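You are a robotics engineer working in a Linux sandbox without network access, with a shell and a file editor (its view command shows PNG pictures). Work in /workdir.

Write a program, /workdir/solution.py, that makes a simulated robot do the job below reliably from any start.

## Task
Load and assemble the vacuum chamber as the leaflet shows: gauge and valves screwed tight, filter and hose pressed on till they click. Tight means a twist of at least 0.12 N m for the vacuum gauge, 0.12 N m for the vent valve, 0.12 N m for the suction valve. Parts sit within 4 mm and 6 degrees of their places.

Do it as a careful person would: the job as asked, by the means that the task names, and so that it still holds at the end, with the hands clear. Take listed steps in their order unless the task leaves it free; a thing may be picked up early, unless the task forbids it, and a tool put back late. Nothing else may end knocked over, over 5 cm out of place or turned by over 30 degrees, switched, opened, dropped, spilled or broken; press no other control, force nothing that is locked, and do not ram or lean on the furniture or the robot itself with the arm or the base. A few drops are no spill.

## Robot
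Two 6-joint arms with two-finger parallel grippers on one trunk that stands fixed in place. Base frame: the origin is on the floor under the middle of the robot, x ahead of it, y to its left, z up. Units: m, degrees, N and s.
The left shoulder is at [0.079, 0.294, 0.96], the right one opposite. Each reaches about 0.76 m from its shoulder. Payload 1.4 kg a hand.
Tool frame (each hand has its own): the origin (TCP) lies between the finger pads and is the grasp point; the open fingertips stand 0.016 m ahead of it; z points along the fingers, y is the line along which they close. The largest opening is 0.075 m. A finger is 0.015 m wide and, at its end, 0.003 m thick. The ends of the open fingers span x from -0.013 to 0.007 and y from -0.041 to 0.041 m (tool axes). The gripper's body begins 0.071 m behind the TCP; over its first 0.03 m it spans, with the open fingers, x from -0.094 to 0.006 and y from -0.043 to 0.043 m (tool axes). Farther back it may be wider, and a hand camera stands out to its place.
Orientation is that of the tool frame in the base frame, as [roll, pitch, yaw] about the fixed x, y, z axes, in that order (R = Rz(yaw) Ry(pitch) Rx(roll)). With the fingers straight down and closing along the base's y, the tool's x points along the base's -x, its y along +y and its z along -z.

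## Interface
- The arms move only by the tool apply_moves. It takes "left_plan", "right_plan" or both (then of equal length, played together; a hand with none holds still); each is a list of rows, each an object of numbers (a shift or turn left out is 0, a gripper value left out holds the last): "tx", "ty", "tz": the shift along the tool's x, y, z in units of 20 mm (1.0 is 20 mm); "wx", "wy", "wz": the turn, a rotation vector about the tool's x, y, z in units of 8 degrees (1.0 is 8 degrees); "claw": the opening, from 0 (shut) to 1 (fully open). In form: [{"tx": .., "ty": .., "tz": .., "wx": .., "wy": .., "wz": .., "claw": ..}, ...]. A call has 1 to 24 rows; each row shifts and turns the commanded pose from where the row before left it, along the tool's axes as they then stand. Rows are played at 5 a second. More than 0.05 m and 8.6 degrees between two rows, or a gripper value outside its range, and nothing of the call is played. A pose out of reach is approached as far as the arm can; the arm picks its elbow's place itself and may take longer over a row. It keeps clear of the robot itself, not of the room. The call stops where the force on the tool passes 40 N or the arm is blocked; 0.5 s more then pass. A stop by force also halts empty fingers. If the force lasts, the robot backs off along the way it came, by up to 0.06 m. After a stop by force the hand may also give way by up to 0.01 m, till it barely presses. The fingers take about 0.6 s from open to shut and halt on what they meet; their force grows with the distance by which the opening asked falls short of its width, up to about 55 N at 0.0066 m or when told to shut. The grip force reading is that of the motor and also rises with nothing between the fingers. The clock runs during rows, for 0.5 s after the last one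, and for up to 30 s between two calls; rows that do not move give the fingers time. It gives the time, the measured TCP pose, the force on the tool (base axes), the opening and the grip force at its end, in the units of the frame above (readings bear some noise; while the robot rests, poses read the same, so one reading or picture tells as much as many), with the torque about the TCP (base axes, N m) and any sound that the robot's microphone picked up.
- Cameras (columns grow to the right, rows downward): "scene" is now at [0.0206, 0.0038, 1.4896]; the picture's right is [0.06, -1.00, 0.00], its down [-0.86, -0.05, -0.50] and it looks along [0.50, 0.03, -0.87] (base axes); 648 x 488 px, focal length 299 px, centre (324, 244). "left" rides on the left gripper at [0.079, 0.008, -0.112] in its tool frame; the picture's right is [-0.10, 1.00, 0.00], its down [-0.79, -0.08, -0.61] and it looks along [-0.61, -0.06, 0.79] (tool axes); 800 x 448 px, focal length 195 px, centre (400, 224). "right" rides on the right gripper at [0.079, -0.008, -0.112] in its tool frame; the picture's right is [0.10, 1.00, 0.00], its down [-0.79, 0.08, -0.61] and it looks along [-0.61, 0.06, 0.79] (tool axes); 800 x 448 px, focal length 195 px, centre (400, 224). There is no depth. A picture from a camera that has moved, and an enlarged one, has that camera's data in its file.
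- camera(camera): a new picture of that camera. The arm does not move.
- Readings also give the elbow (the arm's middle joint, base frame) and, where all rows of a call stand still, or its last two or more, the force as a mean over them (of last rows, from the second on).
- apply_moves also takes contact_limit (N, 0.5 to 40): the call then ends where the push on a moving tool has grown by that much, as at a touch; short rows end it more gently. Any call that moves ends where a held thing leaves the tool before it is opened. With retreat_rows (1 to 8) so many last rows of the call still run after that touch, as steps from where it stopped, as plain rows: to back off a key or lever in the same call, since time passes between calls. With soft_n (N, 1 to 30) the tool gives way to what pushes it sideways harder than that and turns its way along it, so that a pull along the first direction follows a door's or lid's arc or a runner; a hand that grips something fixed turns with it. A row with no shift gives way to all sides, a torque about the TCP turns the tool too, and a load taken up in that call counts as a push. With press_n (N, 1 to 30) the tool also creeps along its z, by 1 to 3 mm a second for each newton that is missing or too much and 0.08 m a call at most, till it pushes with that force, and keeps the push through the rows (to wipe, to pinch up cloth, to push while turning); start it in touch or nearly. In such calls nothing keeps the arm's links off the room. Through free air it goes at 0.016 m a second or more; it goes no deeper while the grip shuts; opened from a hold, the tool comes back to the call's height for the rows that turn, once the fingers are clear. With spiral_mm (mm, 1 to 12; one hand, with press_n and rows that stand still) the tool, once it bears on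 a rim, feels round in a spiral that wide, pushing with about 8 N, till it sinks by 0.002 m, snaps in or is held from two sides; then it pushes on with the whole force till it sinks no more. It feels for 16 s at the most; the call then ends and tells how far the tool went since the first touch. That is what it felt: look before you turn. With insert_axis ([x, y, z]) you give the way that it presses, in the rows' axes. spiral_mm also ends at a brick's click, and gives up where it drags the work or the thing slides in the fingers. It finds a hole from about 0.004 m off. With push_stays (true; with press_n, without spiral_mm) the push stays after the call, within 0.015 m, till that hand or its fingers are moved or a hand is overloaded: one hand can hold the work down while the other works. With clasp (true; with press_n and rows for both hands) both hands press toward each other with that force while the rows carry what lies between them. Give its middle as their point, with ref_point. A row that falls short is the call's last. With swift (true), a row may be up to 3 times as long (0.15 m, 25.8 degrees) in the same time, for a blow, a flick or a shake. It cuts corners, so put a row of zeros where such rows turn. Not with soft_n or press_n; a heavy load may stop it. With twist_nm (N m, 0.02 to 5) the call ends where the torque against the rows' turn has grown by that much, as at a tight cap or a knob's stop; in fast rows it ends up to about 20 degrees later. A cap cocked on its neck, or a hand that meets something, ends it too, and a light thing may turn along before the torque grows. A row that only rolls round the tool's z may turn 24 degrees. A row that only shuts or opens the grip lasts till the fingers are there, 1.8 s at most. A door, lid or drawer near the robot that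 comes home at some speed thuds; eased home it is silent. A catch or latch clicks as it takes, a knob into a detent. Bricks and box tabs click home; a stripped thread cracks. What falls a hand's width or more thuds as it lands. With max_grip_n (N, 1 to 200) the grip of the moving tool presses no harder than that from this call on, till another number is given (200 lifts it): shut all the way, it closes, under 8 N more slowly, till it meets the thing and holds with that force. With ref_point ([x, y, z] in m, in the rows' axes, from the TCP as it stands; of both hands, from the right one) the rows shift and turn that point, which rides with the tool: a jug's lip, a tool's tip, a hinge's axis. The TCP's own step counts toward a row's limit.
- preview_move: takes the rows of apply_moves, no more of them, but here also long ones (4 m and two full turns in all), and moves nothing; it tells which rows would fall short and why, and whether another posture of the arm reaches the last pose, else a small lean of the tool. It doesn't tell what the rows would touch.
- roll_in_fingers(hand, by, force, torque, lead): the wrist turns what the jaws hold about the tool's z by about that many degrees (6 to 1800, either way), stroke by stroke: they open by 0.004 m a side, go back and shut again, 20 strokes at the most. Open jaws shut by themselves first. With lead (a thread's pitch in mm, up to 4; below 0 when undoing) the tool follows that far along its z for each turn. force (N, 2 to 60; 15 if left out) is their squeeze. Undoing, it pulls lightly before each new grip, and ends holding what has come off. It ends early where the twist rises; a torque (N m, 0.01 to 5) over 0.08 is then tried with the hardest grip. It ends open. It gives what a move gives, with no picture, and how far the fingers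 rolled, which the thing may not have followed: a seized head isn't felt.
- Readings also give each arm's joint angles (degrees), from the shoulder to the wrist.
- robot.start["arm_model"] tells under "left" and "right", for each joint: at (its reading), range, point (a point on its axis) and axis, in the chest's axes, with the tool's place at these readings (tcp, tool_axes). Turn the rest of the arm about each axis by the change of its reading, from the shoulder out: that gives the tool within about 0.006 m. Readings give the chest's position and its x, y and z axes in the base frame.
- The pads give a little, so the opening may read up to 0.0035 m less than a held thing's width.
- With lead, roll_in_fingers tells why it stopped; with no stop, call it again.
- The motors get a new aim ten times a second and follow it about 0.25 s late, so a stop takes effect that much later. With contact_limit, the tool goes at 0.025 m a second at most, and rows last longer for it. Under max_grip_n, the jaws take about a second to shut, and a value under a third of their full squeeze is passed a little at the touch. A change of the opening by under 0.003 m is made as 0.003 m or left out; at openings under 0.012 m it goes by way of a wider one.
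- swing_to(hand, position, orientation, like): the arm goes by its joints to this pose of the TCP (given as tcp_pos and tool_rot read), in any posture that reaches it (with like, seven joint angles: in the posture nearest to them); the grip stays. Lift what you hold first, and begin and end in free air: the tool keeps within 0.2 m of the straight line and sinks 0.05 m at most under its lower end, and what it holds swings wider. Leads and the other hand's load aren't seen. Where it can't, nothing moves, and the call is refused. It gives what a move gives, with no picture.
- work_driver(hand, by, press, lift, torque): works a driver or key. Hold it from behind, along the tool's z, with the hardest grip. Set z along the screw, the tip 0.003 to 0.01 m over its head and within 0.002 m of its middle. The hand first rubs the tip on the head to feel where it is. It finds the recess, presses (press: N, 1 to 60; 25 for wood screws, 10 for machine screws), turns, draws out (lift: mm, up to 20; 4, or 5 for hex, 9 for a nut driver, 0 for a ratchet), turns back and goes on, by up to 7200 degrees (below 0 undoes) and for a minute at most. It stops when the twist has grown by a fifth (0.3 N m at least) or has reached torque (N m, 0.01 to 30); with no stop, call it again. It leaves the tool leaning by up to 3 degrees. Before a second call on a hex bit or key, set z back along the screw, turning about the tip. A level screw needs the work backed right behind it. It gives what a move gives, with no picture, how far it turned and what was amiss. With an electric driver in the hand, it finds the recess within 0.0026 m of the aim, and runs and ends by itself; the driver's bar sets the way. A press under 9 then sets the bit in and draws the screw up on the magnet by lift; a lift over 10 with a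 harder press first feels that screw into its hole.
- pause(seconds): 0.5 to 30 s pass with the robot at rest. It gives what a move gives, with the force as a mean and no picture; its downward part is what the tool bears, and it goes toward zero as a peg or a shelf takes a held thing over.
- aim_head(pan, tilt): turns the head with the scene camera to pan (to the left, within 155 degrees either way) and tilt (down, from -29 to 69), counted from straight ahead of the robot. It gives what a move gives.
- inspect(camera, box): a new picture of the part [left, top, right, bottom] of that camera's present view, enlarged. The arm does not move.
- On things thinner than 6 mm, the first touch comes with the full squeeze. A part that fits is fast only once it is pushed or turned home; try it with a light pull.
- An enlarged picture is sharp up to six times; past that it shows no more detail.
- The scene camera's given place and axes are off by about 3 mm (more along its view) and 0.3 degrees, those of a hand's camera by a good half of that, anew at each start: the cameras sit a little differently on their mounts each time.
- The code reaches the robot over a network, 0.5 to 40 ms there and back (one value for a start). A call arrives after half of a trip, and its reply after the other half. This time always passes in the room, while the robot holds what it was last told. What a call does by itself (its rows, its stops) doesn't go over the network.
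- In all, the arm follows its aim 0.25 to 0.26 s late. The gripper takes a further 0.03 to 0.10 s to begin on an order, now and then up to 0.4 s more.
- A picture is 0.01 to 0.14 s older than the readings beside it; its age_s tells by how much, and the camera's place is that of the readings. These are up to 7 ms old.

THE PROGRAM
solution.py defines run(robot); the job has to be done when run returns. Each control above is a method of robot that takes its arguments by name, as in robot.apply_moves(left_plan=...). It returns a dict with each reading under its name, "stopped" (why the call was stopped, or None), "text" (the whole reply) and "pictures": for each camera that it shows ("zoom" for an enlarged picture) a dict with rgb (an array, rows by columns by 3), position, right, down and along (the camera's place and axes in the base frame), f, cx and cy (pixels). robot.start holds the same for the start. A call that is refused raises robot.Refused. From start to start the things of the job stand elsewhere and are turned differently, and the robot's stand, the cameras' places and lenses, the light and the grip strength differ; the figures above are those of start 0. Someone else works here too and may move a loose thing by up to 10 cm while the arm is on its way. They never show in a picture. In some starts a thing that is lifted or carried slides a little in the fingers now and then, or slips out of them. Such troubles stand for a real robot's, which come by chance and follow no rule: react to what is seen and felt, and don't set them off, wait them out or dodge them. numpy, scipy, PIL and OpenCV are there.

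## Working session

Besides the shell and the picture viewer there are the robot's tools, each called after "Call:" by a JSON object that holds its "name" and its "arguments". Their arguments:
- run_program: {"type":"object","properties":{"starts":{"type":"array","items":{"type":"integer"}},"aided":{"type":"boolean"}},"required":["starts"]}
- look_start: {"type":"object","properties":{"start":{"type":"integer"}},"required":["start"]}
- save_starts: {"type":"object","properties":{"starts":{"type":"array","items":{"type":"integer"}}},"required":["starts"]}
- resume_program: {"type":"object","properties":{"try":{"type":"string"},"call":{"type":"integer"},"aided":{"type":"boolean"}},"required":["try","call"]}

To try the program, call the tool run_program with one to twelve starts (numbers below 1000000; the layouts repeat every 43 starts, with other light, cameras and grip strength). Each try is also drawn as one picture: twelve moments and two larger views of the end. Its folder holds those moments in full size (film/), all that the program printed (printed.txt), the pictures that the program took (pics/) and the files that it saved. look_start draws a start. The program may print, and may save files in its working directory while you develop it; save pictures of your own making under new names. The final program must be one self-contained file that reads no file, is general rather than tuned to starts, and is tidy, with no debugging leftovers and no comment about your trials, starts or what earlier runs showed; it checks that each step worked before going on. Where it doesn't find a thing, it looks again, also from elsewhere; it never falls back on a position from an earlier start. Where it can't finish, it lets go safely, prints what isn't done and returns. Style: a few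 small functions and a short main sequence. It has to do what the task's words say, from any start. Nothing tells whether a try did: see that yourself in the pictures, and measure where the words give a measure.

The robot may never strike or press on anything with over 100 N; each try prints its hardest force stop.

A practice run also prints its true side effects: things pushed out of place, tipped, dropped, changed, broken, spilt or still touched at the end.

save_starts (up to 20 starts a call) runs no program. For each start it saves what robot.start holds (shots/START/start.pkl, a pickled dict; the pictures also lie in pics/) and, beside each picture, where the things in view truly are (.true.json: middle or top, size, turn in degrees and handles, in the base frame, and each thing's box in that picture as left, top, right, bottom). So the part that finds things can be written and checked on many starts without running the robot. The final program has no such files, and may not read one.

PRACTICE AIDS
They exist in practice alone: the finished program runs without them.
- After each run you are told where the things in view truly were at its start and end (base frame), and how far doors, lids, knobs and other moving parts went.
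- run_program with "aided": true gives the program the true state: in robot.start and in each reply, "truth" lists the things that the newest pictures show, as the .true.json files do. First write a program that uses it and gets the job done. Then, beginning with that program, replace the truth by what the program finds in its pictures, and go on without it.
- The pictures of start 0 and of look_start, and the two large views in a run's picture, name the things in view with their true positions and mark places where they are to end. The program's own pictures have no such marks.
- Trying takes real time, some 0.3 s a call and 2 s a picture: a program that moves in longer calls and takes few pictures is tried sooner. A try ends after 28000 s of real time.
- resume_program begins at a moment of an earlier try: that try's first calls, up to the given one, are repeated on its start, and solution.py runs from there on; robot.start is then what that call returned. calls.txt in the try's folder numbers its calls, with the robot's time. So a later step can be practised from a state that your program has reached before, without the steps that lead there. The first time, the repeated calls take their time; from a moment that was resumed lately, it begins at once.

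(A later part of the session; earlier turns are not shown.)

```bash
cd /workdir && cat src/d_fit.py hooks.py x5.py lq.sh lg.sh; ls runs | tail -15
```

```text
# ---------------------------------------------------------------- pictures, and fitting shapes to them

class Picture:
    def __init__(self, rgb, f, centre, camera):
        self.rgb, self.f, self.centre, self.camera = rgb, f, centre, camera
        self.size, self.half = np.array(rgb.shape[1::-1]), None
        self.maps = cv2.transform(np.float32(rgb), np.array([[1 / 3, 1 / 3, 1 / 3], [1, -1, 0], [0.5, 0.5, -1]]))
        cv2.GaussianBlur(self.maps, (0, 0), 0.7, dst=self.maps)
        level = self.maps[..., :1] + np.float32(4 + 0.1 * np.median(rgb[::8, ::8, 1]))
        self.maps /= level
        np.log(level, out=self.maps[..., :1])
        self.cast = np.median(self.maps[::8, ::8], (0, 1)) * np.float32([0, 1, 1])

    @classmethod
    def of(cls, data):
        axes = Rotation.from_matrix(np.c_[data['right'], data['down'], data['along']]).as_matrix()
        return cls(data['rgb'], data['f'], np.array([data['cx'], data['cy']]) - 0.5, Body(frame(axes, data['position'])))

    def scale(self, point):
        """Pixels for each metre at this point."""
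        return self.f / max(carry(inv(self.camera.T), point)[2], 0.02)

    def reduced(self, point, scale):
        """This picture, halved till it has no more than that scale at the point."""
        if self.scale(point) <= scale or self.size.min() < 60:
            return self
        if self.half is None:
            w, h = self.size // 2
            small = cv2.resize(np.float32(self.rgb[:2 * h, :2 * w]), (w, h), interpolation=cv2.INTER_AREA)
            self.half = Picture(small, self.f / 2, (self.centre - 0.5) / 2, self.camera)
        self.half.camera = self.camera
        return self.half.reduced(point, scale)

    def project(self, points):
        local = carry(inv(self.camera.T), points)
        return self.centre + self.f * local[..., :2] / np.maximum(local[..., 2:], 1e-3)

    def rays(self, pixels):
        pixels = np.asarray(pixels, float)
        return unit(np.concatenate([(pixels - self.centre) / self.f, np.ones_like(pixels[..., :1])], -1) @ self.camera.T[:3, :3].T)

    def on_level(self, pixels, z):
        rays = self.rays(pixels)
        return self.camera.p + rays * (z - self.camera.p[2]) / np.minimum(rays[..., 2:], -1e-3)

    def inside(self, pixels, border=3):
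        return ((pixels > border) & (pixels < self.size - 1 - border)).all(-1)

    def sample(self, pixels):
        return cv2.remap(self.maps, np.float32(pixels), None, cv2.INTER_LINEAR, borderMode=cv2.BORDER_REPLICATE)

    def box_around(self, points):
        """The part of this picture, a sixth of it at least, that shows these points."""
        pixels = np.clip(self.project(points), 0, self.size)
        half = self.size * np.clip((np.ptp(pixels, axis=0) / self.size).max() * 1.25, 1 / 6, 1) / 2
        middle = np.clip((pixels.min(0) + pixels.max(0)) / 2, half, self.size - half)
        return [int(round(x)) for x in (*(middle - half), *(middle + half))]


def crests(response):
    """How clear an edge each place of a response is (0 to 1), apart from its two ends."""
    mid = response[:, 1:-1]
    return mid ** 2 / (mid ** 2 + 0.12 ** 2) * (mid >= response[:, :-2]) * (mid > response[:, 2:])


class Outline:
    """The edges of a body that a picture should show, and the change of colour across each."""

    def __init__(self, picture, body, blockers=()):
        self.picture, self.body = picture, body
        eye, scale = picture.camera.p, picture.scale(body.middle)
        self.spacing = max(body.radius / 22, 2.5 / scale)
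        self.local = np.vstack([e for solid in body.solids for e in solid.edges(carry(inv(body.T), eye), self.spacing)])
        self.keep(picture.inside(self.pixels()))
        for other, shrink in [(body, 0.0002 + body.radius / 400)] + [(b, -0.001) for b in blockers if b is not body]:
            sight = self.points() - eye
            self.keep(other.hit(eye, unit(sight), shrink)[0] > np.linalg.norm(sight, axis=1))
        aside = self.normals() * (0.0004 + body.radius / 300) * scale
        (near, behind, a), (far, ahead, b) = [body.hit(eye, picture.rays(self.pixels() + s * aside)) for s in (-1, 1)]
        real = (np.abs(ahead - behind).sum(1) > 0) | ((a * b).sum(1) < 0.8) | (np.abs(near - far) > 0.006)
        self.keep(real)
        self.contrast = (ahead - behind)[real]
        self.weight = np.where(self.contrast.any(1) | (np.maximum(near, far)[real] > 8), 1.0, 0.5)

    def keep(self, mask):
        self.local = self.local[mask]

    def points(self):
        return carry(self.body.T, self.local[:, :3])

    def pixels(self):
        return self.picture.project(self.points())

    def normals(self):
        along = unit(self.picture.project(carry(self.body.T, self.local[:, :3] + 1e-4 * self.local[:, 3:])) - self.pixels())
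        return along[:, ::-1] * [1, -1]

    def response(self, reach):
        """How much each place across each edge, up to reach pixels away, looks like that edge."""
        normals, steps = self.normals(), np.arange(-reach - 1, reach + 2)
        strip = self.pixels()[:, None] + normals[:, None] * steps[:, None]
        along = (normals[:, ::-1] * [1, -1])[:, None]
        colours = sum(self.picture.sample(strip + k * along) for k in (-1.5, 0, 1.5)) / 3
        change = colours[:, 2:] - colours[:, :-2]
        size = np.linalg.norm(change, axis=2)
        wanted = np.maximum((change * unit(self.contrast)[:, None]).sum(2), 0)
        return np.where(self.contrast.any(1)[:, None], 0.2 * size + 0.8 * wanted, 0.7 * size)

    def offsets(self, reach):
        """Pixels from each edge point to the edge that is seen, and how clear that edge is."""
        response = self.response(reach + 1)
        mid, before, after = response[:, 1:-1], response[:, :-2], response[:, 2:]
        steps, clear = np.arange(-reach, reach + 1), crests(response)
        best = np.arange(len(mid)), (clear * mid ** 0.3 * np.exp(-(steps / reach) ** 2)).argmax(1)
        bend = np.minimum(before[best] + after[best] - 2 * mid[best], -1e-6)
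        return steps[best[1]] + np.clip((before[best] - after[best]) / (2 * bend), -0.5, 0.5), clear[best]

    def slopes(self):
        """Pixels across the edge for each metre that its point moves."""
        camera = self.picture.camera
        local, normals = carry(inv(camera.T), self.points()), self.normals()
        slope = np.c_[normals, -(normals * local[:, :2]).sum(1) / local[:, 2]] * self.picture.f / local[:, 2:]
        return slope @ camera.T[:3, :3].T

    def agreement(self):
        """The share of the edges that is seen where it should be."""
        if len(self.local) < 8:
            return 0.0
        offset, clear = self.offsets(3)
        return float((self.weight * clear * np.exp(-(offset / 1.8) ** 2)).sum() / self.weight.sum())


def agreement(picture, body, blockers=()):
    return Outline(picture.reduced(body.middle, 3500), body, blockers).agreement()


def best_shift(picture, bodies, blockers, likely, doubt):
    """The shift, within some doubt (m) of the likely one, that lays the bodies' outlines best on edges; and the share that is missed."""
    shifts = np.mgrid[-9:9.1:0.75, -9:9.1:0.75, -7.5:7.6:1.5].reshape(3, -1).T / 1000
    score, total = np.zeros(len(shifts)), 0
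    for body in bodies:
        outline = Outline(picture.reduced(body.middle, 3000), body, blockers)
        if len(outline.local):
            steps = np.rint(np.float32(shifts + likely) @ np.float32(outline.slopes().T)).astype(np.int32)
            reach, weight = np.abs(steps).max(), outline.weight * outline.spacing / 0.005
            clear = ndimage.gaussian_filter1d(crests(outline.response(reach + 1)), 1.2) * 3
            score, total = score + clear[np.arange(len(clear)), steps + reach] @ weight, total + weight.sum()
    best = np.argmax(score / (total + 60) - (shifts ** 2).sum(1) / (8 * doubt) ** 2)
    return likely + shifts[best], (total - score[best]) / (total + 30)


def fit(pictures, bodies, doubts, blockers=(), reaches=(5, 2.5, 1.2, 0.6)):
    """Moves the bodies and cameras named in doubts till the outlines lie on edges, sought within each reach (mm) in turn."""
    doubt = np.concatenate(list(doubts.values()))
    moved = np.zeros(len(doubt))
    for millimetres in reaches:
        outlines = [Outline(p.reduced(b.middle, 6500 / millimetres), b, [*blockers, *bodies]) for p in pictures for b in bodies]
        outlines = [o for o in outlines if len(o.local)]
        for _ in range(4):
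            H, g = np.eye(len(doubt)), -moved
            for o in outlines:
                reach = max(2, round(millimetres / 1000 * o.picture.scale(o.body.middle)))
                (offset, clear), slope, points = o.offsets(reach), o.slopes(), o.points()
                J = np.hstack([np.c_[np.cross(points - b.middle, slope), slope] * ((b is o.body) - (b is o.picture.camera))
                               for b in doubts]) * doubt
                w = o.weight * clear / (1 + (2.5 * offset / reach) ** 2) ** 2 / (0.4 * reach) ** 2 * min(1, 60 / len(offset))
                H, g = H + J.T @ (J * w[:, None]), g + J.T @ (w * offset)
            step = np.linalg.solve(H, g)
            moved += step
            for b, twist in zip(doubts, (step * doubt).reshape(-1, 6)):
                b.nudge(twist)
    return outlines
import sys, time, os, traceback, pickle, glob; sys.path.insert(0,'/workdir/src')
import dev
LOG=None; R=None; B=None; PICS=[]; DEPTH=[0,0]; TAKEN=[]; CASES=("inspect_part","inspect_load","inspect_chamber","sits")
def say(*a):
    global LOG
    if LOG is None: LOG=open('out.txt','a')
    print('[%d %ds]'%(R.n,R.t)+' '*DEPTH[0],*a,file=LOG,flush=True)
def mm(v): return (np.asarray(v)*1000).round(1)
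TRUE={'pot':'chamber pot','carrier':'cup carrier','first cup':'silicone cup','second cup':'silicone cup','gasket':'rim gasket','lid':'chamber lid','gauge':'vacuum gauge','filter':'air filter','coupler':'hose coupler','holder':'fittings holder'}
def true_of(part,T=None):
    L=[t for t in (T or R.truth) if t['name']==TRUE.get(part.name,part.name)]
    return min(L,key=lambda t:length(t['centre']-part.middle) if part.T is not None else 0) if L else None
def mid(p): return carry(p.T,[*p.pivot[:2],p.pivot[2]])
def err(part):
    t=true_of(part); return 'none' if not t or part.T is None else '%s tilt %.0f/%.0f'%(mm(mid(part)-t['centre']),angle(part.axis,UP),t['tilt'])
def txt(r): return ' | '.join(l for l in r['text'].split('\n') if not l.startswith(('left_','right_','chest','head','left joints','right joints','time_s')))
def pose_txt(arm,T): return '%s %s pitch %.0f yaw %.0f'%(arm.hand,mm(T[:3,3]).round(),np.degrees(np.arctan2(-T[2,0],-T[2,2])),wrap(bearing(T[:3,1])-90))
_look=Arm.look
def look(self,points=None):
    p=_look(self,points); PICS.append(p); del PICS[:-3]; TAKEN.append((cv2.imencode('.png',np.uint8(p.rgb),[16,1])[1],p.f,p.centre,p.camera.T)); return p
Arm.look=look
def overlay(tag,parts):
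    p=PICS[-1]; blockers=B.blockers(); os_=[Outline(p,b,blockers) for b in parts if b.T is not None]
    name='f%04d_%s.jpg'%(R.n,tag.replace(' ','_')); cv2.imwrite(name,dev.draw(p,os_,gain=min(2.5,110/np.median(p.rgb))),[1,75])
    return '%s %s'%(name,[round(agreement(p,b,blockers),2) for b in parts if b.T is not None])
def traced(name,after=None,quiet=False):
    f=globals()[name]
    def g(*a,**k):
        t=time.process_time(); names=[getattr(x,'name',getattr(x,'hand','')) for x in a if hasattr(x,'name') or hasattr(x,'hand')]
        if not quiet: say('>',name,*names)
        DEPTH[0]+=1; r=None; case=name in CASES and snapshot((B,a,k,R.truth)); n0=R.n; del TAKEN[:len(TAKEN)*(not DEPTH[1])]; DEPTH[1]+=bool(case)
        try:
            r=f(*a,**k); return r
        except Trouble as e: say('TROUBLE in',name,e); raise
        finally:
            DEPTH[0]-=1; DEPTH[1]-=bool(case)
            if case and not DEPTH[1]: pickle.dump((name,case,TAKEN[:],R.truth),open('case_%04d_%s.pkl'%(R.n,name),'wb'))
            if after:
                try: say('<',name,*names,after(r,*a,**k))
                except Exception as e: say('<',name,'?',repr(e)[:60])
    globals()[name]=g
traced('inspect_part',lambda r,b,a,p:(overlay('part_'+p.name,[p]),err(p)),True)
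traced('inspect_load',lambda r,b,a:(overlay('load_'+a.load.name,[a.load]),err(a.load),'w %.1f'%(1000*a.width)),True)
traced('inspect_chamber',lambda r,b,a,p,*k:(overlay('base_'+p.name,[p]+[o for o in b.chamber() if o is not p]),err(p),'yaw %.1f/%s'%(bearing(p.T[:3,0]),(true_of(p) or {}).get('yaw')),a.load and 'rel %s'%mm(carry(inv(p.T),a.load.p))),True)
traced('sits',lambda r,b,a,p,base,off,*k:(r,overlay('sits_'+p.name,[p]),err(p),mm((inv(base.T@off)@p.T)[:3,3])),True)
traced('approach',lambda r,*a:'%s cost %.1f open %.0f hold %s -> %s'%(pose_txt(r[0].arm,r[0].part.T@r[0].pose),r[0].cost,1000*r[0].opening,mm(r[0].pose[:3,3]),pose_txt(r[0].arm,r[1]@r[0].pose)))
traced('survey',lambda r,b:' '.join('%s %s'%(p.name[:4],'---' if p.T is None else int(length(mm(flat(p.middle-true_of(p)['centre'])))) if true_of(p) else '?') for p in b.parts.values() if not p.base),True)
traced('search',lambda r,b,pic,ps,*h:' '.join('%s %.2f %s'%(p.name,p.score,err(p)) for p in ps) if len(ps)==1 else '',True)
traced('calibrate',lambda r,b,a:(a.errors[:6].round(1),mm(a.errors[6:9])),True)
traced('best_stroke',lambda r,*a:(pose_txt(r[0],r[1]),r[2]),True)
traced('wind',lambda r,arm,s,sw,loose:('at %.0f +%.0f'%(0.86*1080-loose,r[0]),r[1],'w %.1f'%(1000*arm.width),' '.join(STEPS[-8:]),STEPS.clear()),True)
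for n in ('pick','lay_down','line_up','draw_out','lift_hose_off','stand_on','take_hold','tighten','clear_hands','put_back','shift_aside','move_roughly','push_home','look_from','true_up'):
    if n in globals(): traced(n)
STEPS=[]
_swing=swing
def swing(arm,T,first,last,press=0.0,**o):
    r=_swing(arm,T,first,last,press,**o)
    if press: STEPS.append('%.1f%s/%.2f'%(wrap(bearing(T[:3,1])-bearing(arm.tool[:3,1])-last),'!'*bool(r),arm.reply[arm.hand+'_moment'][2]))
    return r
_line=Arm.line
def line(self,goal,step=0.015,press=0.0,**o):
    r=_line(self,goal,step,press,**o)
    if sys._getframe(1).f_code.co_name=='push_home': say('press',press,'off',mm(self.tool[:3,3]-goal[:3,3]),'deg %.1f'%gap(self.tool,goal)[1],'F',self.reply[self.hand+'_wrist_force'],'w %.1f'%(1000*self.width),r)
    return r
Arm.line=line
_note=Arm.note
def note(self,reply):
    _note(self,reply)
    odd=[l for l in reply.get('text','').split('\n') if l and not l.startswith(('left_','right_','chest','head','left joints','right joints','time_s'))]
    if R and R.n and odd: say('TEXT',' | '.join(odd)[:160])
    if R and R.t>globals().get('CAP',2000): say('CAP'); raise Stop
Arm.note=note
class Saver(pickle.Pickler):
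    def persistent_id(s,o):
        if o is R: return 'robot'
        if isinstance(o,type) and globals().get(o.__name__) is o and o.__module__==Bench.__module__: return o.__name__
class Light(Saver):
    def persistent_id(s,o):
        if isinstance(o,np.ndarray) and o.ndim==3 and o.size>1e5: return 'BIG'
        return Saver.persistent_id(s,o)
BIG=None
def snapshot(x):
    import io
    f=io.BytesIO(); Light(f).dump(x); return f.getvalue()
class Loader(pickle.Unpickler):
    def persistent_load(s,n): return R if n=='robot' else globals()[n]
def save_state(tag):
    for a in B.arms: a.reply={k:v for k,v in a.reply.items() if k!='pictures'}
    Saver(open('state_%d.pkl'%R.n,'wb')).dump((B,tag)); say('STATE',R.n,tag)
def saving(step):
    def g(bench,part):
        save_state(part.name); step(bench,part); say('DONE',part.name)
    g.__name__=step.__name__; return g
class Stop(Exception): pass
_Bench=Bench.__init__
def _init(self,robot):
    cv2.setNumThreads(1)
    global B
    B=self; _Bench(self,robot)
Bench.__init__=_init
_do_stage=do_stage
TROUBLES=[0]
_clear=clear_hands
def clear_hands(bench):
    TROUBLES[0]+=1
    if TROUBLES[0]>globals().get('MAXT',3): raise Stop
    _clear(bench)
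def do_stage(bench,step,names,undone): _do_stage(bench,saving(step),names,undone)
_run=run
def final_truth():
    T=R.camera(camera='scene').get('truth') or []; pot=[t for t in T if t['name']=='chamber pot']
    for t in T:
        if t['name'] in TRUE.values() or 'valve' in t['name']: say('END',t['name'],mm(np.array(t['centre'])-(pot[0]['centre'] if pot else 0)),t['yaw'],t['tilt'])
def load_state(path,call):
    global B
    B,tag=Loader(open(glob.glob('/workdir/runs/%s/state_%d.pkl'%(path,call))[0],'rb')).load(); now=R.pause(seconds=0.5)
    for a in B.arms: a.note(now)
    class Fake: start=dict(now,pictures={h:dict(rgb=np.zeros((64,64,3)),f=1,cx=0,cy=0,right=[1,0,0],down=[0,1,0],along=[0,0,1],position=[0,0,0]) for h in SIDE})
    new=Bench.__new__(Bench); _Bench(new,Fake); B.trunk=new.trunk
    for k,v in vars(new).items(): vars(B).setdefault(k,v)
    for a,n in zip(B.arms,new.arms):
        for k,v in vars(n).items(): vars(a).setdefault(k,v)
    for n,p in new.parts.items():
        for k,v in vars(p).items():
            if k in ('holds','squeeze','hover','spare','marks','rests','spins') or k not in vars(B.parts[n]): setattr(B.parts[n],k,v)
    return B,tag
def go_on(bench,tag):
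    undone=[n for _,names in STAGES for n in names]; undone=undone[undone.index(tag):]
    for step,names in STAGES:
        names=[n for n in names if n in undone]
        if names:
            if tag not in names and step in (screw_on,fit_gasket): survey(bench)
            do_stage(bench,step,names,undone)
    park(bench)
def run(robot):
    global R
    R=dev.Log(robot); t=time.process_time()
    try:
        if 'RESUME' in globals():
            state=load_state(*RESUME); globals().get('resumed',go_on)(*state)
        else: _run(R)
    except Stop: pass
    except Exception: say(traceback.format_exc()); print(traceback.format_exc()[-500:])
    say('cpu',round(time.process_time()-t)); final_truth()
MAXT=7; CAP=1900
#!/bin/bash
W=${W:-170} ./lg.sh $@ | sed -e 's/, 0\.0\b//g; s/TEXT.*: the force.*/STOP/; s/ tilt 0\/0,//' | grep -v "TypeError\|search $\|> pick\|> approach\|> clear_hands\|> stand_on"
#!/bin/bash
# lg.sh run from to : compact log
grep -v "TEXT stops so far: [0-9]*, the hardest at [0-9]* N$" runs/$1/out.txt | sed -e 's/f[0-9]\{4\}_[a-z_]*.jpg //; s/inspect_//; s/array//g; s/np.float64//g; s/[()'"'"']//g; s/  */ /g; s/< //' | awk -v a=${2:-0} -v b=${3:-99999} '{n=substr($1,2)+0; if (n>=a && n<=b) print}' | cut -c1-${W:-170}
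034_start20
034_start21
034_start25
034_start3
034_start5
034_start7
035_start1
035_start10
035_start15
035_start19
035_start2
035_start26
035_start31
035_start6
035_start64
```

```bash
cd /workdir && for s in 1 2 6 10 15 19 26 31 64; do echo "== $s"; grep -E "STATE|TROUBLE|CAP|cpu" runs/035_start$s/out.txt | sed -e 's/STATE [0-9]* //; s/TROUBLE in/T/; s/  */ /g' | tr '\n' ';' | cut -c1-1500; echo; done
```

```text
== 1
[30 71s] carrier;[58 124s] first cup;[89 196s] second cup;[93 220s] T inspect_part the second cup is not where it was;[93 220s] T approach the second cup is not where it was;[107 234s] second cup;[146 330s] gasket;[153 374s] T pick the fingers missed the gasket;[166 382s] gasket;[196 458s] lid;[238 528s] gauge;[303 697s] T tighten the gauge has left its stud;[317 707s] suction valve;[478 1025s] vent valve;[602 1253s] T stand_on the vent valve does not find its place on the lid;[619 1270s] gauge;[634 1330s] T lay_down the left hand was stopped;[634 1330s] T stand_on the left hand was stopped;[652 1348s] vent valve;[664 1394s] T inspect_chamber the lid is not where it was;[664 1394s] T line_up the lid is not where it was;[664 1394s] T stand_on the lid is not where it was;[680 1411s] gauge;[680 1411s] T approach no hand can take the gauge toward its place;[680 1411s] T stand_on no hand can take the gauge toward its place;[680 1411s] T shift_aside no hand can get at the gauge;[689 1411s] vent valve;[707 1496s] T inspect_chamber the lid is not where it was;[707 1496s] T line_up the lid is not where it was;[707 1496s] T stand_on the lid is not where it was;[707 1496s] cpu 416;

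== 2
[29 71s] carrier;[53 119s] first cup;[80 195s] second cup;[112 252s] gasket;[136 321s] lid;[170 375s] gauge;[191 462s] T inspect_part the gauge is not where it was;[191 462s] T approach the gauge is not where it was;[191 462s] T stand_on the gauge is not where it was;[204 475s] suction valve;[346 779s] vent valve;[465 971s] gauge;[491 1022s] T line_up a pose is out of the right arm's reach;[491 1022s] T stand_on a pose is out of the right arm's reach;[507 1043s] gauge;[525 1093s] T line_up a pose is out of the right arm's reach;[525 1093s] T stand_on a pose is out of the right arm's reach;[542 1113s] gauge;[562 1164s] T line_up a pose is out of the right arm's reach;[562 1164s] T stand_on a pose is out of the right arm's reach;[578 1181s] gauge;[602 1242s] T line_up a pose is out of the right arm's reach;[602 1242s] T stand_on a pose is out of the right arm's reach;[619 1261s] gauge;[672 1369s] T stand_on a pose is out of the right arm's reach;[687 1379s] gauge;[740 1516s] T inspect_chamber the lid is not where it was;[740 1516s] T line_up the lid is not where it was;[740 1516s] T stand_on the lid is not where it was;[756 1538s] gauge;[778 1608s] T inspect_chamber the lid is not where it was;[778 1608s] T line_up the lid is not where it was;[778 1608s] T stand_on the lid is not where it was;[778 1608s] cpu 381;

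== 6
[30 70s] carrier;[53 114s] first cup;[81 190s] second cup;[114 248s] gasket;[169 387s] lid;[211 459s] gauge;[248 564s] T stand_on a pose is out of the right arm's reach;[265 581s] suction valve;[380 791s] vent valve;[389 814s] T pick the fingers missed the vent valve;[389 814s] T stand_on the fingers missed the vent valve;[432 875s] gauge;[438 898s] T pick a pose is out of the right arm's reach;[438 898s] T stand_on a pose is out of the right arm's reach;[452 909s] vent valve;[459 949s] T pick the fingers missed the vent valve;[459 949s] T stand_on the fingers missed the vent valve;[502 1013s] gauge;[614 1195s] vent valve;[622 1215s] T pick the fingers missed the vent valve;[622 1215s] T stand_on the fingers missed the vent valve;[635 1223s] vent valve;[753 1431s] filter;[932 1787s] T stand_on the filter does not find its place on the lid;[950 1813s] coupler;[950 1813s] T approach no hand can take the coupler toward its place;[950 1813s] T stand_on no hand can take the coupler toward its place;[955 1854s] T move_roughly the fingers missed the coupler;[955 1854s] T shift_aside the fingers missed the coupler;[968 1862s] filter;[968 1862s] T approach no hand can take the filter toward its place;[968 1862s] T stand_on no hand can take the filter toward its place;[970 1900s] CAP;[970 1900s] cpu 491;

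== 10
[30 75s] carrier;[59 136s] first cup;[86 208s] second cup;[123 287s] gasket;[132 342s] T pick the fingers missed the gasket;[132 342s] T draw_out the fingers missed the gasket;[145 350s] gasket;[205 512s] lid;[241 569s] gauge;[415 838s] suction valve;[419 861s] T inspect_part the suction valve is not where it was;[419 861s] T approach the suction valve is not where it was;[419 861s] T stand_on the suction valve is not where it was;[462 927s] vent valve;[462 927s] T approach no hand can take the vent valve toward its place;[462 927s] T stand_on no hand can take the vent valve toward its place;[468 962s] T move_roughly the fingers missed the vent valve;[468 962s] T shift_aside the fingers missed the vent valve;[549 1064s] suction valve;[736 1370s] vent valve;[739 1389s] T approach no hand can take the vent valve toward its place;[739 1389s] T stand_on no hand can take the vent valve toward its place;[764 1431s] vent valve;[899 1683s] filter;[932 1744s] coupler;[970 1814s] T inspect_part the coupler is not where it was;[970 1814s] T approach the coupler is not where it was;[970 1814s] T take_hold the coupler is not where it was;[981 1822s] coupler;[1013 1901s] CAP;[1013 1901s] cpu 578;

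== 15
[30 72s] carrier;[58 129s] first cup;[80 169s] second cup;[117 245s] gasket;[143 313s] lid;[178 368s] gauge;[178 368s] T approach no hand can take the gauge toward its place;[178 368s] T stand_on no hand can take the gauge toward its place;[202 428s] suction valve;[238 531s] T inspect_chamber the lid is not where it was;[238 531s] T line_up the lid is not where it was;[238 531s] T stand_on the lid is not where it was;[255 550s] vent valve;[334 682s] T stand_on the vent valve does not find its place on the lid;[351 700s] gauge;[372 781s] T inspect_part the gauge is not where it was;[372 781s] T approach the gauge is not where it was;[372 781s] T stand_on the gauge is not where it was;[385 789s] suction valve;[387 816s] T inspect_part the suction valve is not where it was;[387 816s] T approach the suction valve is not where it was;[387 816s] T stand_on the suction valve is not where it was;[400 824s] vent valve;[487 972s] T stand_on the vent valve does not find its place on the lid;[505 992s] gauge;[525 1057s] T line_up a pose is out of the right arm's reach;[525 1057s] T stand_on a pose is out of the right arm's reach;[541 1068s] suction valve;[543 1099s] T inspect_part the suction valve is not where it was;[543 1099s] T approach the suction valve is not where it was;[543 1099s] T stand_on the suction valve is not where it was;[543 1099s] cpu 380;

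== 19
[30 74s] carrier;[58 127s] first cup;[60 139s] T inspect_part the first cup is not where it was;[60 139s] T approach the first cup is not where it was;[74 154s] second cup;[99 232s] first cup;[138 295s] gasket;[166 371s] lid;[224 487s] gauge;[224 487s] T approach no hand can take the gauge toward its place;[224 487s] T stand_on no hand can take the gauge toward its place;[224 487s] T shift_aside no hand can get at the gauge;[234 503s] suction valve;[384 806s] vent valve;[546 1052s] gauge;[550 1070s] T approach a pose is out of the left arm's reach;[550 1070s] T stand_on a pose is out of the left arm's reach;[561 1073s] gauge;[561 1073s] T approach no hand can take the gauge toward its place;[561 1073s] T stand_on no hand can take the gauge toward its place;[561 1073s] T move_roughly a pose is out of the left arm's reach;[561 1073s] T shift_aside a pose is out of the left arm's reach;[572 1096s] gauge;[572 1096s] T approach no hand can take the gauge toward its place;[572 1096s] T stand_on no hand can take the gauge toward its place;[572 1096s] T move_roughly a pose is out of the left arm's reach;[572 1096s] T shift_aside a pose is out of the left arm's reach;[584 1121s] gauge;[584 1121s] T approach no hand can take the gauge toward its place;[584 1121s] T stand_on no hand can take the gauge toward its place;[584 1121s] T move_roughly a pose is out of the left arm's reach;[584 1121s] T shift_aside a pose is out of the left arm's reach;[617 1197s] gauge;[617 1197s] T approach n

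== 26
[30 75s] carrier;[61 136s] first cup;[87 188s] second cup;[124 254s] gasket;[145 317s] lid;[223 462s] gauge;[355 662s] suction valve;[413 799s] T sits the suction valve is not seen in its place;[413 799s] T tighten the suction valve does not stand on its stud;[427 811s] vent valve;[506 960s] T inspect_chamber the lid is not where it was;[506 960s] T line_up the lid is not where it was;[506 960s] T stand_on the lid is not where it was;[523 976s] suction valve;[526 1016s] T approach no hand can take the suction valve toward its place;[526 1016s] T stand_on no hand can take the suction valve toward its place;[526 1016s] T shift_aside no hand can get at the suction valve;[540 1039s] vent valve;[552 1100s] T inspect_chamber the lid is not where it was;[552 1100s] T line_up the lid is not where it was;[552 1100s] T stand_on the lid is not where it was;[675 1290s] suction valve;[726 1420s] T inspect_chamber the lid is not where it was;[726 1420s] T sits the lid is not where it was;[726 1420s] T tighten the suction valve does not stand on its stud;[739 1428s] vent valve;[751 1489s] T inspect_chamber the lid is not where it was;[751 1489s] T line_up the lid is not where it was;[751 1489s] T stand_on the lid is not where it was;[878 1712s] suction valve;[966 1904s] CAP;[966 1904s] cpu 588;

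== 31
[30 75s] carrier;[35 103s] T move_roughly the fingers missed the hose;[35 103s] T lift_hose_off the fingers missed the hose;[48 111s] carrier;[151 393s] carrier;[181 485s] first cup;[216 573s] second cup;[218 585s] T inspect_part the second cup is not where it was;[218 585s] T approach the second cup is not where it was;[231 593s] second cup;[272 702s] gasket;[272 702s] T approach no hand can take the gasket toward its place;[272 702s] T draw_out no hand can take the gasket toward its place;[281 702s] gasket;[281 702s] T approach no hand can take the gasket toward its place;[281 702s] T draw_out no hand can take the gasket toward its place;[290 702s] gasket;[290 702s] T approach no hand can take the gasket toward its place;[290 702s] T draw_out no hand can take the gasket toward its place;[299 702s] gasket;[299 702s] T approach no hand can take the gasket toward its place;[299 702s] T draw_out no hand can take the gasket toward its place;[308 702s] gasket;[308 702s] T approach no hand can take the gasket toward its place;[308 702s] T draw_out no hand can take the gasket toward its place;[308 702s] cpu 469;

== 64
[29 72s] carrier;[76 178s] first cup;[102 239s] second cup;[133 295s] gasket;[161 373s] lid;[202 446s] gauge;[350 699s] suction valve;[383 757s] T sits the suction valve is not seen in its place;[383 757s] T tighten the suction valve does not stand on its stud;[395 764s] vent valve;[523 1019s] suction valve;[543 1067s] T stand_on a pose is out of the right arm's reach;[620 1193s] suction valve;[633 1237s] T inspect_chamber the lid is not where it was;[633 1237s] T line_up the lid is not where it was;[633 1237s] T stand_on the lid is not where it was;[656 1295s] T pick the fingers missed the lid;[678 1352s] T pick the fingers missed the lid;[798 1536s] suction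 valve;[801 1563s] T approach no hand can take the suction valve toward its place;[801 1563s] T stand_on no hand can take the suction valve toward its place;[801 1563s] T shift_aside no hand can get at the suction valve;[813 1578s] suction valve;[813 1578s] T approach no hand can take the suction valve toward its place;[813 1578s] T stand_on no hand can take the suction valve toward its place;[813 1578s] T shift_aside no hand can get at the suction valve;[821 1578s] suction valve;[821 1578s] T approach no hand can take the suction valve toward its place;[821 1578s] T stand_on no hand can take the suction valve toward its place;[821 1578s] T shift_aside no hand can get at the suction valve;[821 1578s] cpu 486;
```

```bash
cd /workdir && cat src/c_shapes.py | sed -n 1,190p; cat ev.py; cat mock.py | head -80
```

```text
# ---------------------------------------------------------------- shapes

# Log brightness, red against green and yellow against blue, each compared with the grey bench: mean and spread.
COLOURS = {
    'grey': ((0, 0, 0), None),
    'black': ((-0.65, 0, -0.03), (0.3, 0.08, 0.11)),
    'white': ((0.75, 0, 0), (0.27, 0.08, 0.1)),
    'brass': ((-0.2, 0.3, 0.85), (0.7, 0.14, 0.27)),
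    'tan': ((0.14, 0.25, 0.47), (0.35, 0.07, 0.13)),
    'wood': ((0.45, 0.1, 0.27), (0.3, 0.1, 0.12)),
    'red': ((0, 1.0, 0.55), (0.6, 0.33, 0.22)),
    'blue': ((0, -0.37, -0.85), (0.6, 0.2, 0.35)),
    'green': ((0, -0.75, 0.18), (0.6, 0.28, 0.18)),
    'purple': ((-0.1, 0.35, -0.55), (0.7, 0.18, 0.24)),
}


def ring_points(radius, z, n, phase=0.0):
    a = np.radians(phase) + np.arange(n) * 2 * np.pi / n
    return np.c_[radius * np.cos(a), radius * np.sin(a), np.full(n, z)]


def planes(corners):
    return np.unique(ConvexHull(corners).equations.round(7), axis=0).astype(np.float32)


def segment(a, b, spacing):
    n = max(1, int(length(b - a) / spacing))
    return np.c_[a + np.outer((np.arange(n) + 0.5) / n, b - a), np.tile(unit(b - a), (n, 1))]


class Solid:
    """A convex piece of one colour, with its corners in metres."""
    place = np.eye(4)

    def __init__(self, colour, corners):
        self.colour, self.corners = colour, np.array(corners, float)
        self.planes, self.bore = planes(self.corners), None

    def moved(self, T):
        solid = copy(self)
        solid.corners, solid.place = carry(T, self.corners), T @ self.place
        solid.planes, solid.bore = [None if faces is None else np.float32(faces @ inv(T)) for faces in (self.planes, self.bore)]
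        return solid

    def edges(self, eye, spacing):
        """Points on the edges and the edges' directions."""
        on = np.abs(self.corners @ self.planes[:, :3].T + self.planes[:, 3]) < 1e-5
        pairs = zip(*np.nonzero(np.triu(on.astype(int) @ on.T >= 2, 1)))
        return [segment(self.corners[i], self.corners[j], spacing) for i, j in pairs]

    def distance(self, points):
        outside = (self.planes[:, :3] @ points.T + self.planes[:, 3:]).max(0)
        return outside if self.bore is None else np.maximum(outside, -(self.bore[:, :3] @ points.T + self.bore[:, 3:]).max(0))

    def skin(self, spacing):
        """Points all over the surface."""
        points = []
        for corners in self.corners[ConvexHull(self.corners).simplices]:
            n = int(np.ptp(corners, axis=0).max() / spacing) + 1
            points.append(np.array([(i, j, n - i - j) for i in range(n + 1) for j in range(n + 1 - i)]) @ corners / n)
        points = np.vstack([self.corners, *points])
        first = np.unique((points / spacing).round(), axis=0, return_index=True)[1]
        return points[np.union1d(first, np.arange(len(self.corners)))]


class Round(Solid):
    """A cylinder, cone or tube along z. Heights, radii and bores are in millimetres, each one number or one for each end."""

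    def __init__(self, colour, z, radius, bore=None, place=np.eye(4)):
        self.place, n = place, 48 if np.max(radius) > 50 else 20
        self.ends, *inner = [np.c_[z, np.broadcast_to(r, 2)] / 1000 for r in (radius, bore) if r is not None]
        self.rings = np.vstack([self.ends, *inner])
        hull = lambda ends: carry(place, np.vstack([ring_points(r * (1 + 3.3 / n ** 2), h, n) for h, r in ends]))
        super().__init__(colour, hull(self.ends))
        if inner:
            self.bore = planes(hull(inner[0]))
            self.bore = self.bore[np.abs(self.bore[:, :3] @ place[:3, 2]) < 0.99]

    def edges(self, eye, spacing):
        found = []
        for z, r in self.rings:
            n = max(12, int(2 * np.pi * r / spacing))
            found.append(np.c_[ring_points(r, z, n), ring_points(1, 0, n, 90)])
        (z0, r0), (z1, r1) = self.ends
        eye = carry(inv(self.place), eye)
        cosine = (r0 + (r1 - r0) * (eye[2] - z0) / (z1 - z0)) / (np.hypot(*eye[:2]) + 1e-9)
        for side in (-1, 1) if abs(cosine) < 1 else ():
            out = heading(bearing(eye) + side * np.degrees(np.arccos(cosine)))
            found.append(segment(out * r0 + UP * z0, out * r1 + UP * z1, spacing))
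        return [np.c_[carry(self.place, e[:, :3]), e[:, 3:] @ self.place[:3, :3].T] for e in found]


def box(colour, x, y, z):
    return Solid(colour, np.array(list(product(x, y, z))) / 1000)


def hexagon(colour, z0, z1, flats, phase=0.0):
    return Solid(colour, np.vstack([ring_points(flats / 3 ** 0.5, z, 6, phase) for z in (z0, z1)]) / 1000)


def span(faces, eye, rays, shrink):
    """Where rays enter and leave a convex piece, and through which faces."""
    toward = rays @ faces[:, :3].T
    t = -(faces[:, :3] @ eye + faces[:, 3] + np.float32(shrink)) / np.where(toward == 0, np.float32(1e-12), toward)
    enter, leave = np.where(toward < 0, t, -9), np.where(toward >= 0, t, 9)
    return enter.max(1), leave.min(1), enter.argmax(1), leave.argmin(1)


def spread(tilt=0.0, yaw=0.0, sideways=0.0, height=0.0):
    """Uncertainty of a pose, from degrees and millimetres."""
    return np.r_[np.radians([tilt, tilt, yaw]), np.array([sideways, sideways, height]) / 1000]


class Body:
    """Something with a pose: a thing made of solids, or a camera."""

    def __init__(self, T, solids=()):
        self.T, self.pivot = T, np.zeros(3)
        if solids:
            self.shape(solids)

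    def shape(self, solids):
        self.solids, self.corners = solids, np.vstack([s.corners for s in solids])
        self.pivot = (self.corners.min(0) + self.corners.max(0)) / 2
        self.radius = np.linalg.norm(self.corners - self.pivot, axis=1).max()

    @property
    def p(self):
        return self.T[:3, 3]

    @property
    def axis(self):
        return self.T[:3, 2]

    @property
    def middle(self):
        return carry(self.T, self.pivot)

    @property
    def hull(self):
        return carry(self.T, self.corners)

    def nudge(self, twist):
        R, middle = rot(twist[:3]), self.middle
        self.T = frame(R, middle + twist[3:] - R @ middle) @ self.T

    def distance(self, points):
        local = carry(inv(self.T), points)
        return np.min([solid.distance(local) for solid in self.solids], axis=0)

    def hit(self, eye, rays, shrink=0.0):
        """Distance, colour and surface normal of what each ray from the eye meets first."""
        eye, rays = np.float32(carry(inv(self.T), eye)), np.float32(rays @ self.T[:3, :3])
        depth, colour, normal = np.full(len(rays), 9.0), np.zeros((len(rays), 3)), np.zeros((len(rays), 3))
        if not (np.linalg.norm(np.cross(rays, self.pivot - eye), axis=1) < self.radius + 0.002).any():
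            return depth, colour, normal
        for solid in self.solids:
            t, out, face, _ = span(solid.planes, eye, rays, shrink)
            facing = solid.planes[face, :3]
            if solid.bore is not None:
                a, b, _, face = span(solid.bore, eye, rays, -shrink)
                hollow = (a < t) & (t < b)
                t, facing = np.where(hollow, b, t), np.where(hollow[:, None], -solid.bore[face, :3], facing)
            first = (t > 0) & (t < out) & (t < depth)
            depth[first], colour[first], normal[first] = t[first], COLOURS[solid.colour][0], facing[first]
        return depth, colour, normal


class Cloud:
    """Points that stand for a thin, bent thing."""
    middle, radius = np.zeros(3), np.inf

    def __init__(self, points):
        self.points = np.reshape(points, (-1, 3))
        self.tree = KDTree(self.points)

    def spaced(self, middle, nearest, farthest):
        """Some of the points, 15 mm apart, that are so far from middle; the nearest first."""
        chosen = []
        for point in sorted(self.points, key=lambda point: length(point - middle)):
            if nearest < length(point - middle) < farthest and all(length(point - other) > 0.015 for other in chosen):
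                chosen.append(self.points[self.tree.query_ball_point(point, 0.007)].mean(0))
        return chosen

    def distance(self, points):
        distances = points[:, 2] - self.points[:, 2].max(initial=0)
        low = distances < 0.06
        distances[low] = self.tree.query(points[low], distance_upper_bound=0.1)[0]
        return distances
import sys; sys.path.insert(0,'/workdir/src'); import dev, numpy as np
run,a,b=sys.argv[1],int(sys.argv[2]),int(sys.argv[3]); hand=sys.argv[4]; names=sys.argv[5:]
for e in dev.load('runs/'+run):
    if a<=e['n']<=b:
        r=e['reply']; rows=e['args'].get(hand+'_plan')
        if hand+'_tcp_pos' in r: print(e['n'],e['call'][:6],len(rows) if rows else '-',np.round(np.array(r[hand+'_tcp_pos'])*1000,1),r[hand+'_tool_rot'],'F',r[hand+'_wrist_force'],'w %.1f'%(1000*r[hand+'_width']),r.get('stopped') or '',{k:v for k,v in e['args'].items() if 'plan' not in k} or '')
        elif r.get('truth'): print(e['n'],e['call'][:6],[(t['name'][:8],(np.array(t['centre'])*1000).round().tolist(),t['yaw'],t['tilt']) for t in r['truth'] if any(n in t['name'] for n in names)])
"""dry run of the whole job with ideal arms, on surveyed layouts"""
from d1 import *; import core, traceback, glob, io, os
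G=vars(core); out=[]; clock=[0.0]; VERB=os.environ.get('V')
def say(x):
    out.append(x)
    if VERB: print('%5d'%clock[0],x,flush=True)
def txt(arm,T): return '%s%+.0f'%(arm.hand[0],np.degrees(np.arctan2(-T[2,0],-T[2,2])))
def play(self,aims,opening=None,**o):
    poses=between([self.aim,*aims],0.045,8.3); clock[0]+=0.2*(len(poses)-1)+0.5*(1+(len(poses)-2)//24)
    q=solve_arm(self.hand,poses[-1])
    if q is None: raise Trouble('MOCK reach')
    self.aim=self.read=poses[-1]; self.q=q; self.reply={'text':''}
    if opening is not None:
        self.width=opening
        if opening==0:
            clock[0]+=1; p=min([p for p in B.known() if p.holds and p.T is not None],key=lambda p:min(abs(length(carry(inv(p.T),self.tool[:3,3])-[0,0,h[1]/1000])-h[0]/1000)+(p.base is not None and p.name=='gasket') for h in p.holds))
            self.width=(p.holds[0][2]/1000 if p.level or abs(self.tool[:3,1]@p.axis)<0.7 else 2*p.pivot[2])-0.001
def aim_for(self,q,drive=0,press=0):
    if press>17 and self.load: self.load.clicked=True
    return chain(self.hand,np.clip(q,*JOINT_RANGE.T))[0]
Arm.play=play; Arm.aim_for=aim_for; Arm.look=lambda *a:None
def load_(b,a): a.load.T=a.tool@a.held
def part_(b,a,p):
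    if not p.level and p.hull[:,2].min()<TABLE+0.02 and 100<angle(p.axis,UP)<110:
        T=p.T; p.T=lying_at(p,p.middle,turn(np.cross(UP,p.axis),p.rests[0]-angle(p.axis,UP))@T[:3,:3])
def sits_(b,a,p,base,off,*k): p.T=base.T@off; return True
_wind=wind
def wind_(arm,start,sweep,loose):
    g,s=_wind(arm,start,sweep,loose); return g,0.86*1080-loose+g>1040
def survey_(b):
    park(b); b.parts['lid'].base and setattr(b,'spots',SP)
def stop(b,p,m):
    if under_hose(b,p.p,p.corners[:,0].max()-0.004)>=10:
        say('HOSE'); m(b,p)
        if p.name=='carrier': b.hose=Cloud([])
G.update(inspect_load=load_,inspect_part=part_,inspect_chamber=lambda *a:0,sits=sits_,wind=wind_,survey=survey_,spin_to_fit=lambda *a:0,uncover=stop)
def wrap_(name,f):
    old=G[name]
    def g(*a,**k):
        f(*a,**k); return old(*a,**k)
    G[name]=g
wrap_('pick',lambda b,g,*a:say(txt(g.arm,g.part.T@g.pose)))
wrap_('lay_down',lambda b,a,goal:say(('^' if goal[2,2]>0.9 else '_')+(str(goal[:3,3].round(2)) if VERB else '')))
wrap_('move_roughly',lambda b,g,goal,*a:say('rough %s %s open %.0f to %s'%(txt(g.arm,g.part.T@g.pose),(g.part.T@g.pose)[:3,3].round(2),1000*g.opening,(goal@g.pose)[:3,3].round(2))))
wrap_('line_up',lambda b,a,base,o:say('>'+txt(a,base.T@o@inv(a.held))[1:]))
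wrap_('true_up',lambda b,lid:setattr(lid,'T',yawed(lid.T,-4)) if len(lid.solids)>24 else 0)
class L(pickle.Unpickler):
    def persistent_load(s,n): return G.get(n)
def layout(n):
    b=setup(0); f=sorted(glob.glob('runs/03[2-9]_start%d/state_*.pkl'%n),key=lambda f:int(f.split('_')[-1][:-4]))
    if os.path.exists('v/survey%d.pkl'%n): Ts,h,b.spots,b.area=pickle.load(open('v/survey%d.pkl'%n,'rb'))
    else: o,_=L(open(f[0],'rb')).load(); Ts,h,b.spots,b.area={k:p.T for k,p in o.parts.items()},o.hose.points,o.spots,o.area
    b.hose=Cloud(h)
    if n==17: Ts['suction valve']=frame(turn(UP,90)@turn([0,1,0],91),(0.595,0.005,0.751)); b.area=Delaunay([carry(T,b.parts[k].pivot)[:2] for k,T in Ts.items()]); b.spots=b.spots[b.area.find_simplex(b.spots[:,:2])>=0]
    for k,T in Ts.items(): b.parts[k].T=T
    return b
if __name__=='__main__':
  for n in map(int,sys.argv[1:]):
    B=b=layout(n); del out[:]; clock[0]=0; t0=time.time()
    g=np.array([(x,y,TABLE) for x in np.arange(0.2,0.7,0.036) for y in np.arange(-0.5,0.6,0.036)]); SP=g[(b.area.find_simplex(g[:,None,:2]+ring_points(0.02,0,4)[:,:2])>=0).all(1)]
    for step,names in STAGES:
        if step is screw_on: survey_(b)
        for name in names:
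            if os.environ.get('UPTO') and name==os.environ['UPTO']: break
            p=b.parts[name]; say('|'+name[:4])
            if p.T is None: say('UNSEEN'); p.T=frame(p=(0.3,-0.3,TABLE))
            try:
                p.score=b.parts['pot'].score=1
                try: attempt(b,step,p)
                except OutOfReach: say('SHIFTED'); b.hose=Cloud([]) if name=='coupler' else b.hose; attempt(b,step,p)
            except Trouble as e:
                say('FAIL(%s: %s)'%('/'.join(f.name for f in traceback.extract_tb(e.__traceback__)[1:] if f.name not in('g','stop')),e))
                for a in b.arms: a.load=None
                try: clear_hands(b)
                except Trouble as e: say('FAIL2(%s)'%e)
                if step in (screw_on,press_on) and p.T is not None: p.T=b.parts['lid'].T@stud_of(p,20.7 if step is screw_on else 61.4); b.parts['lid'].absorb(p)
        if os.environ.get('UPTO') in names: break
    print(n,'%.0fs/%.0fs'%(time.time()-t0,clock[0]),' '.join(out),flush=True)
```

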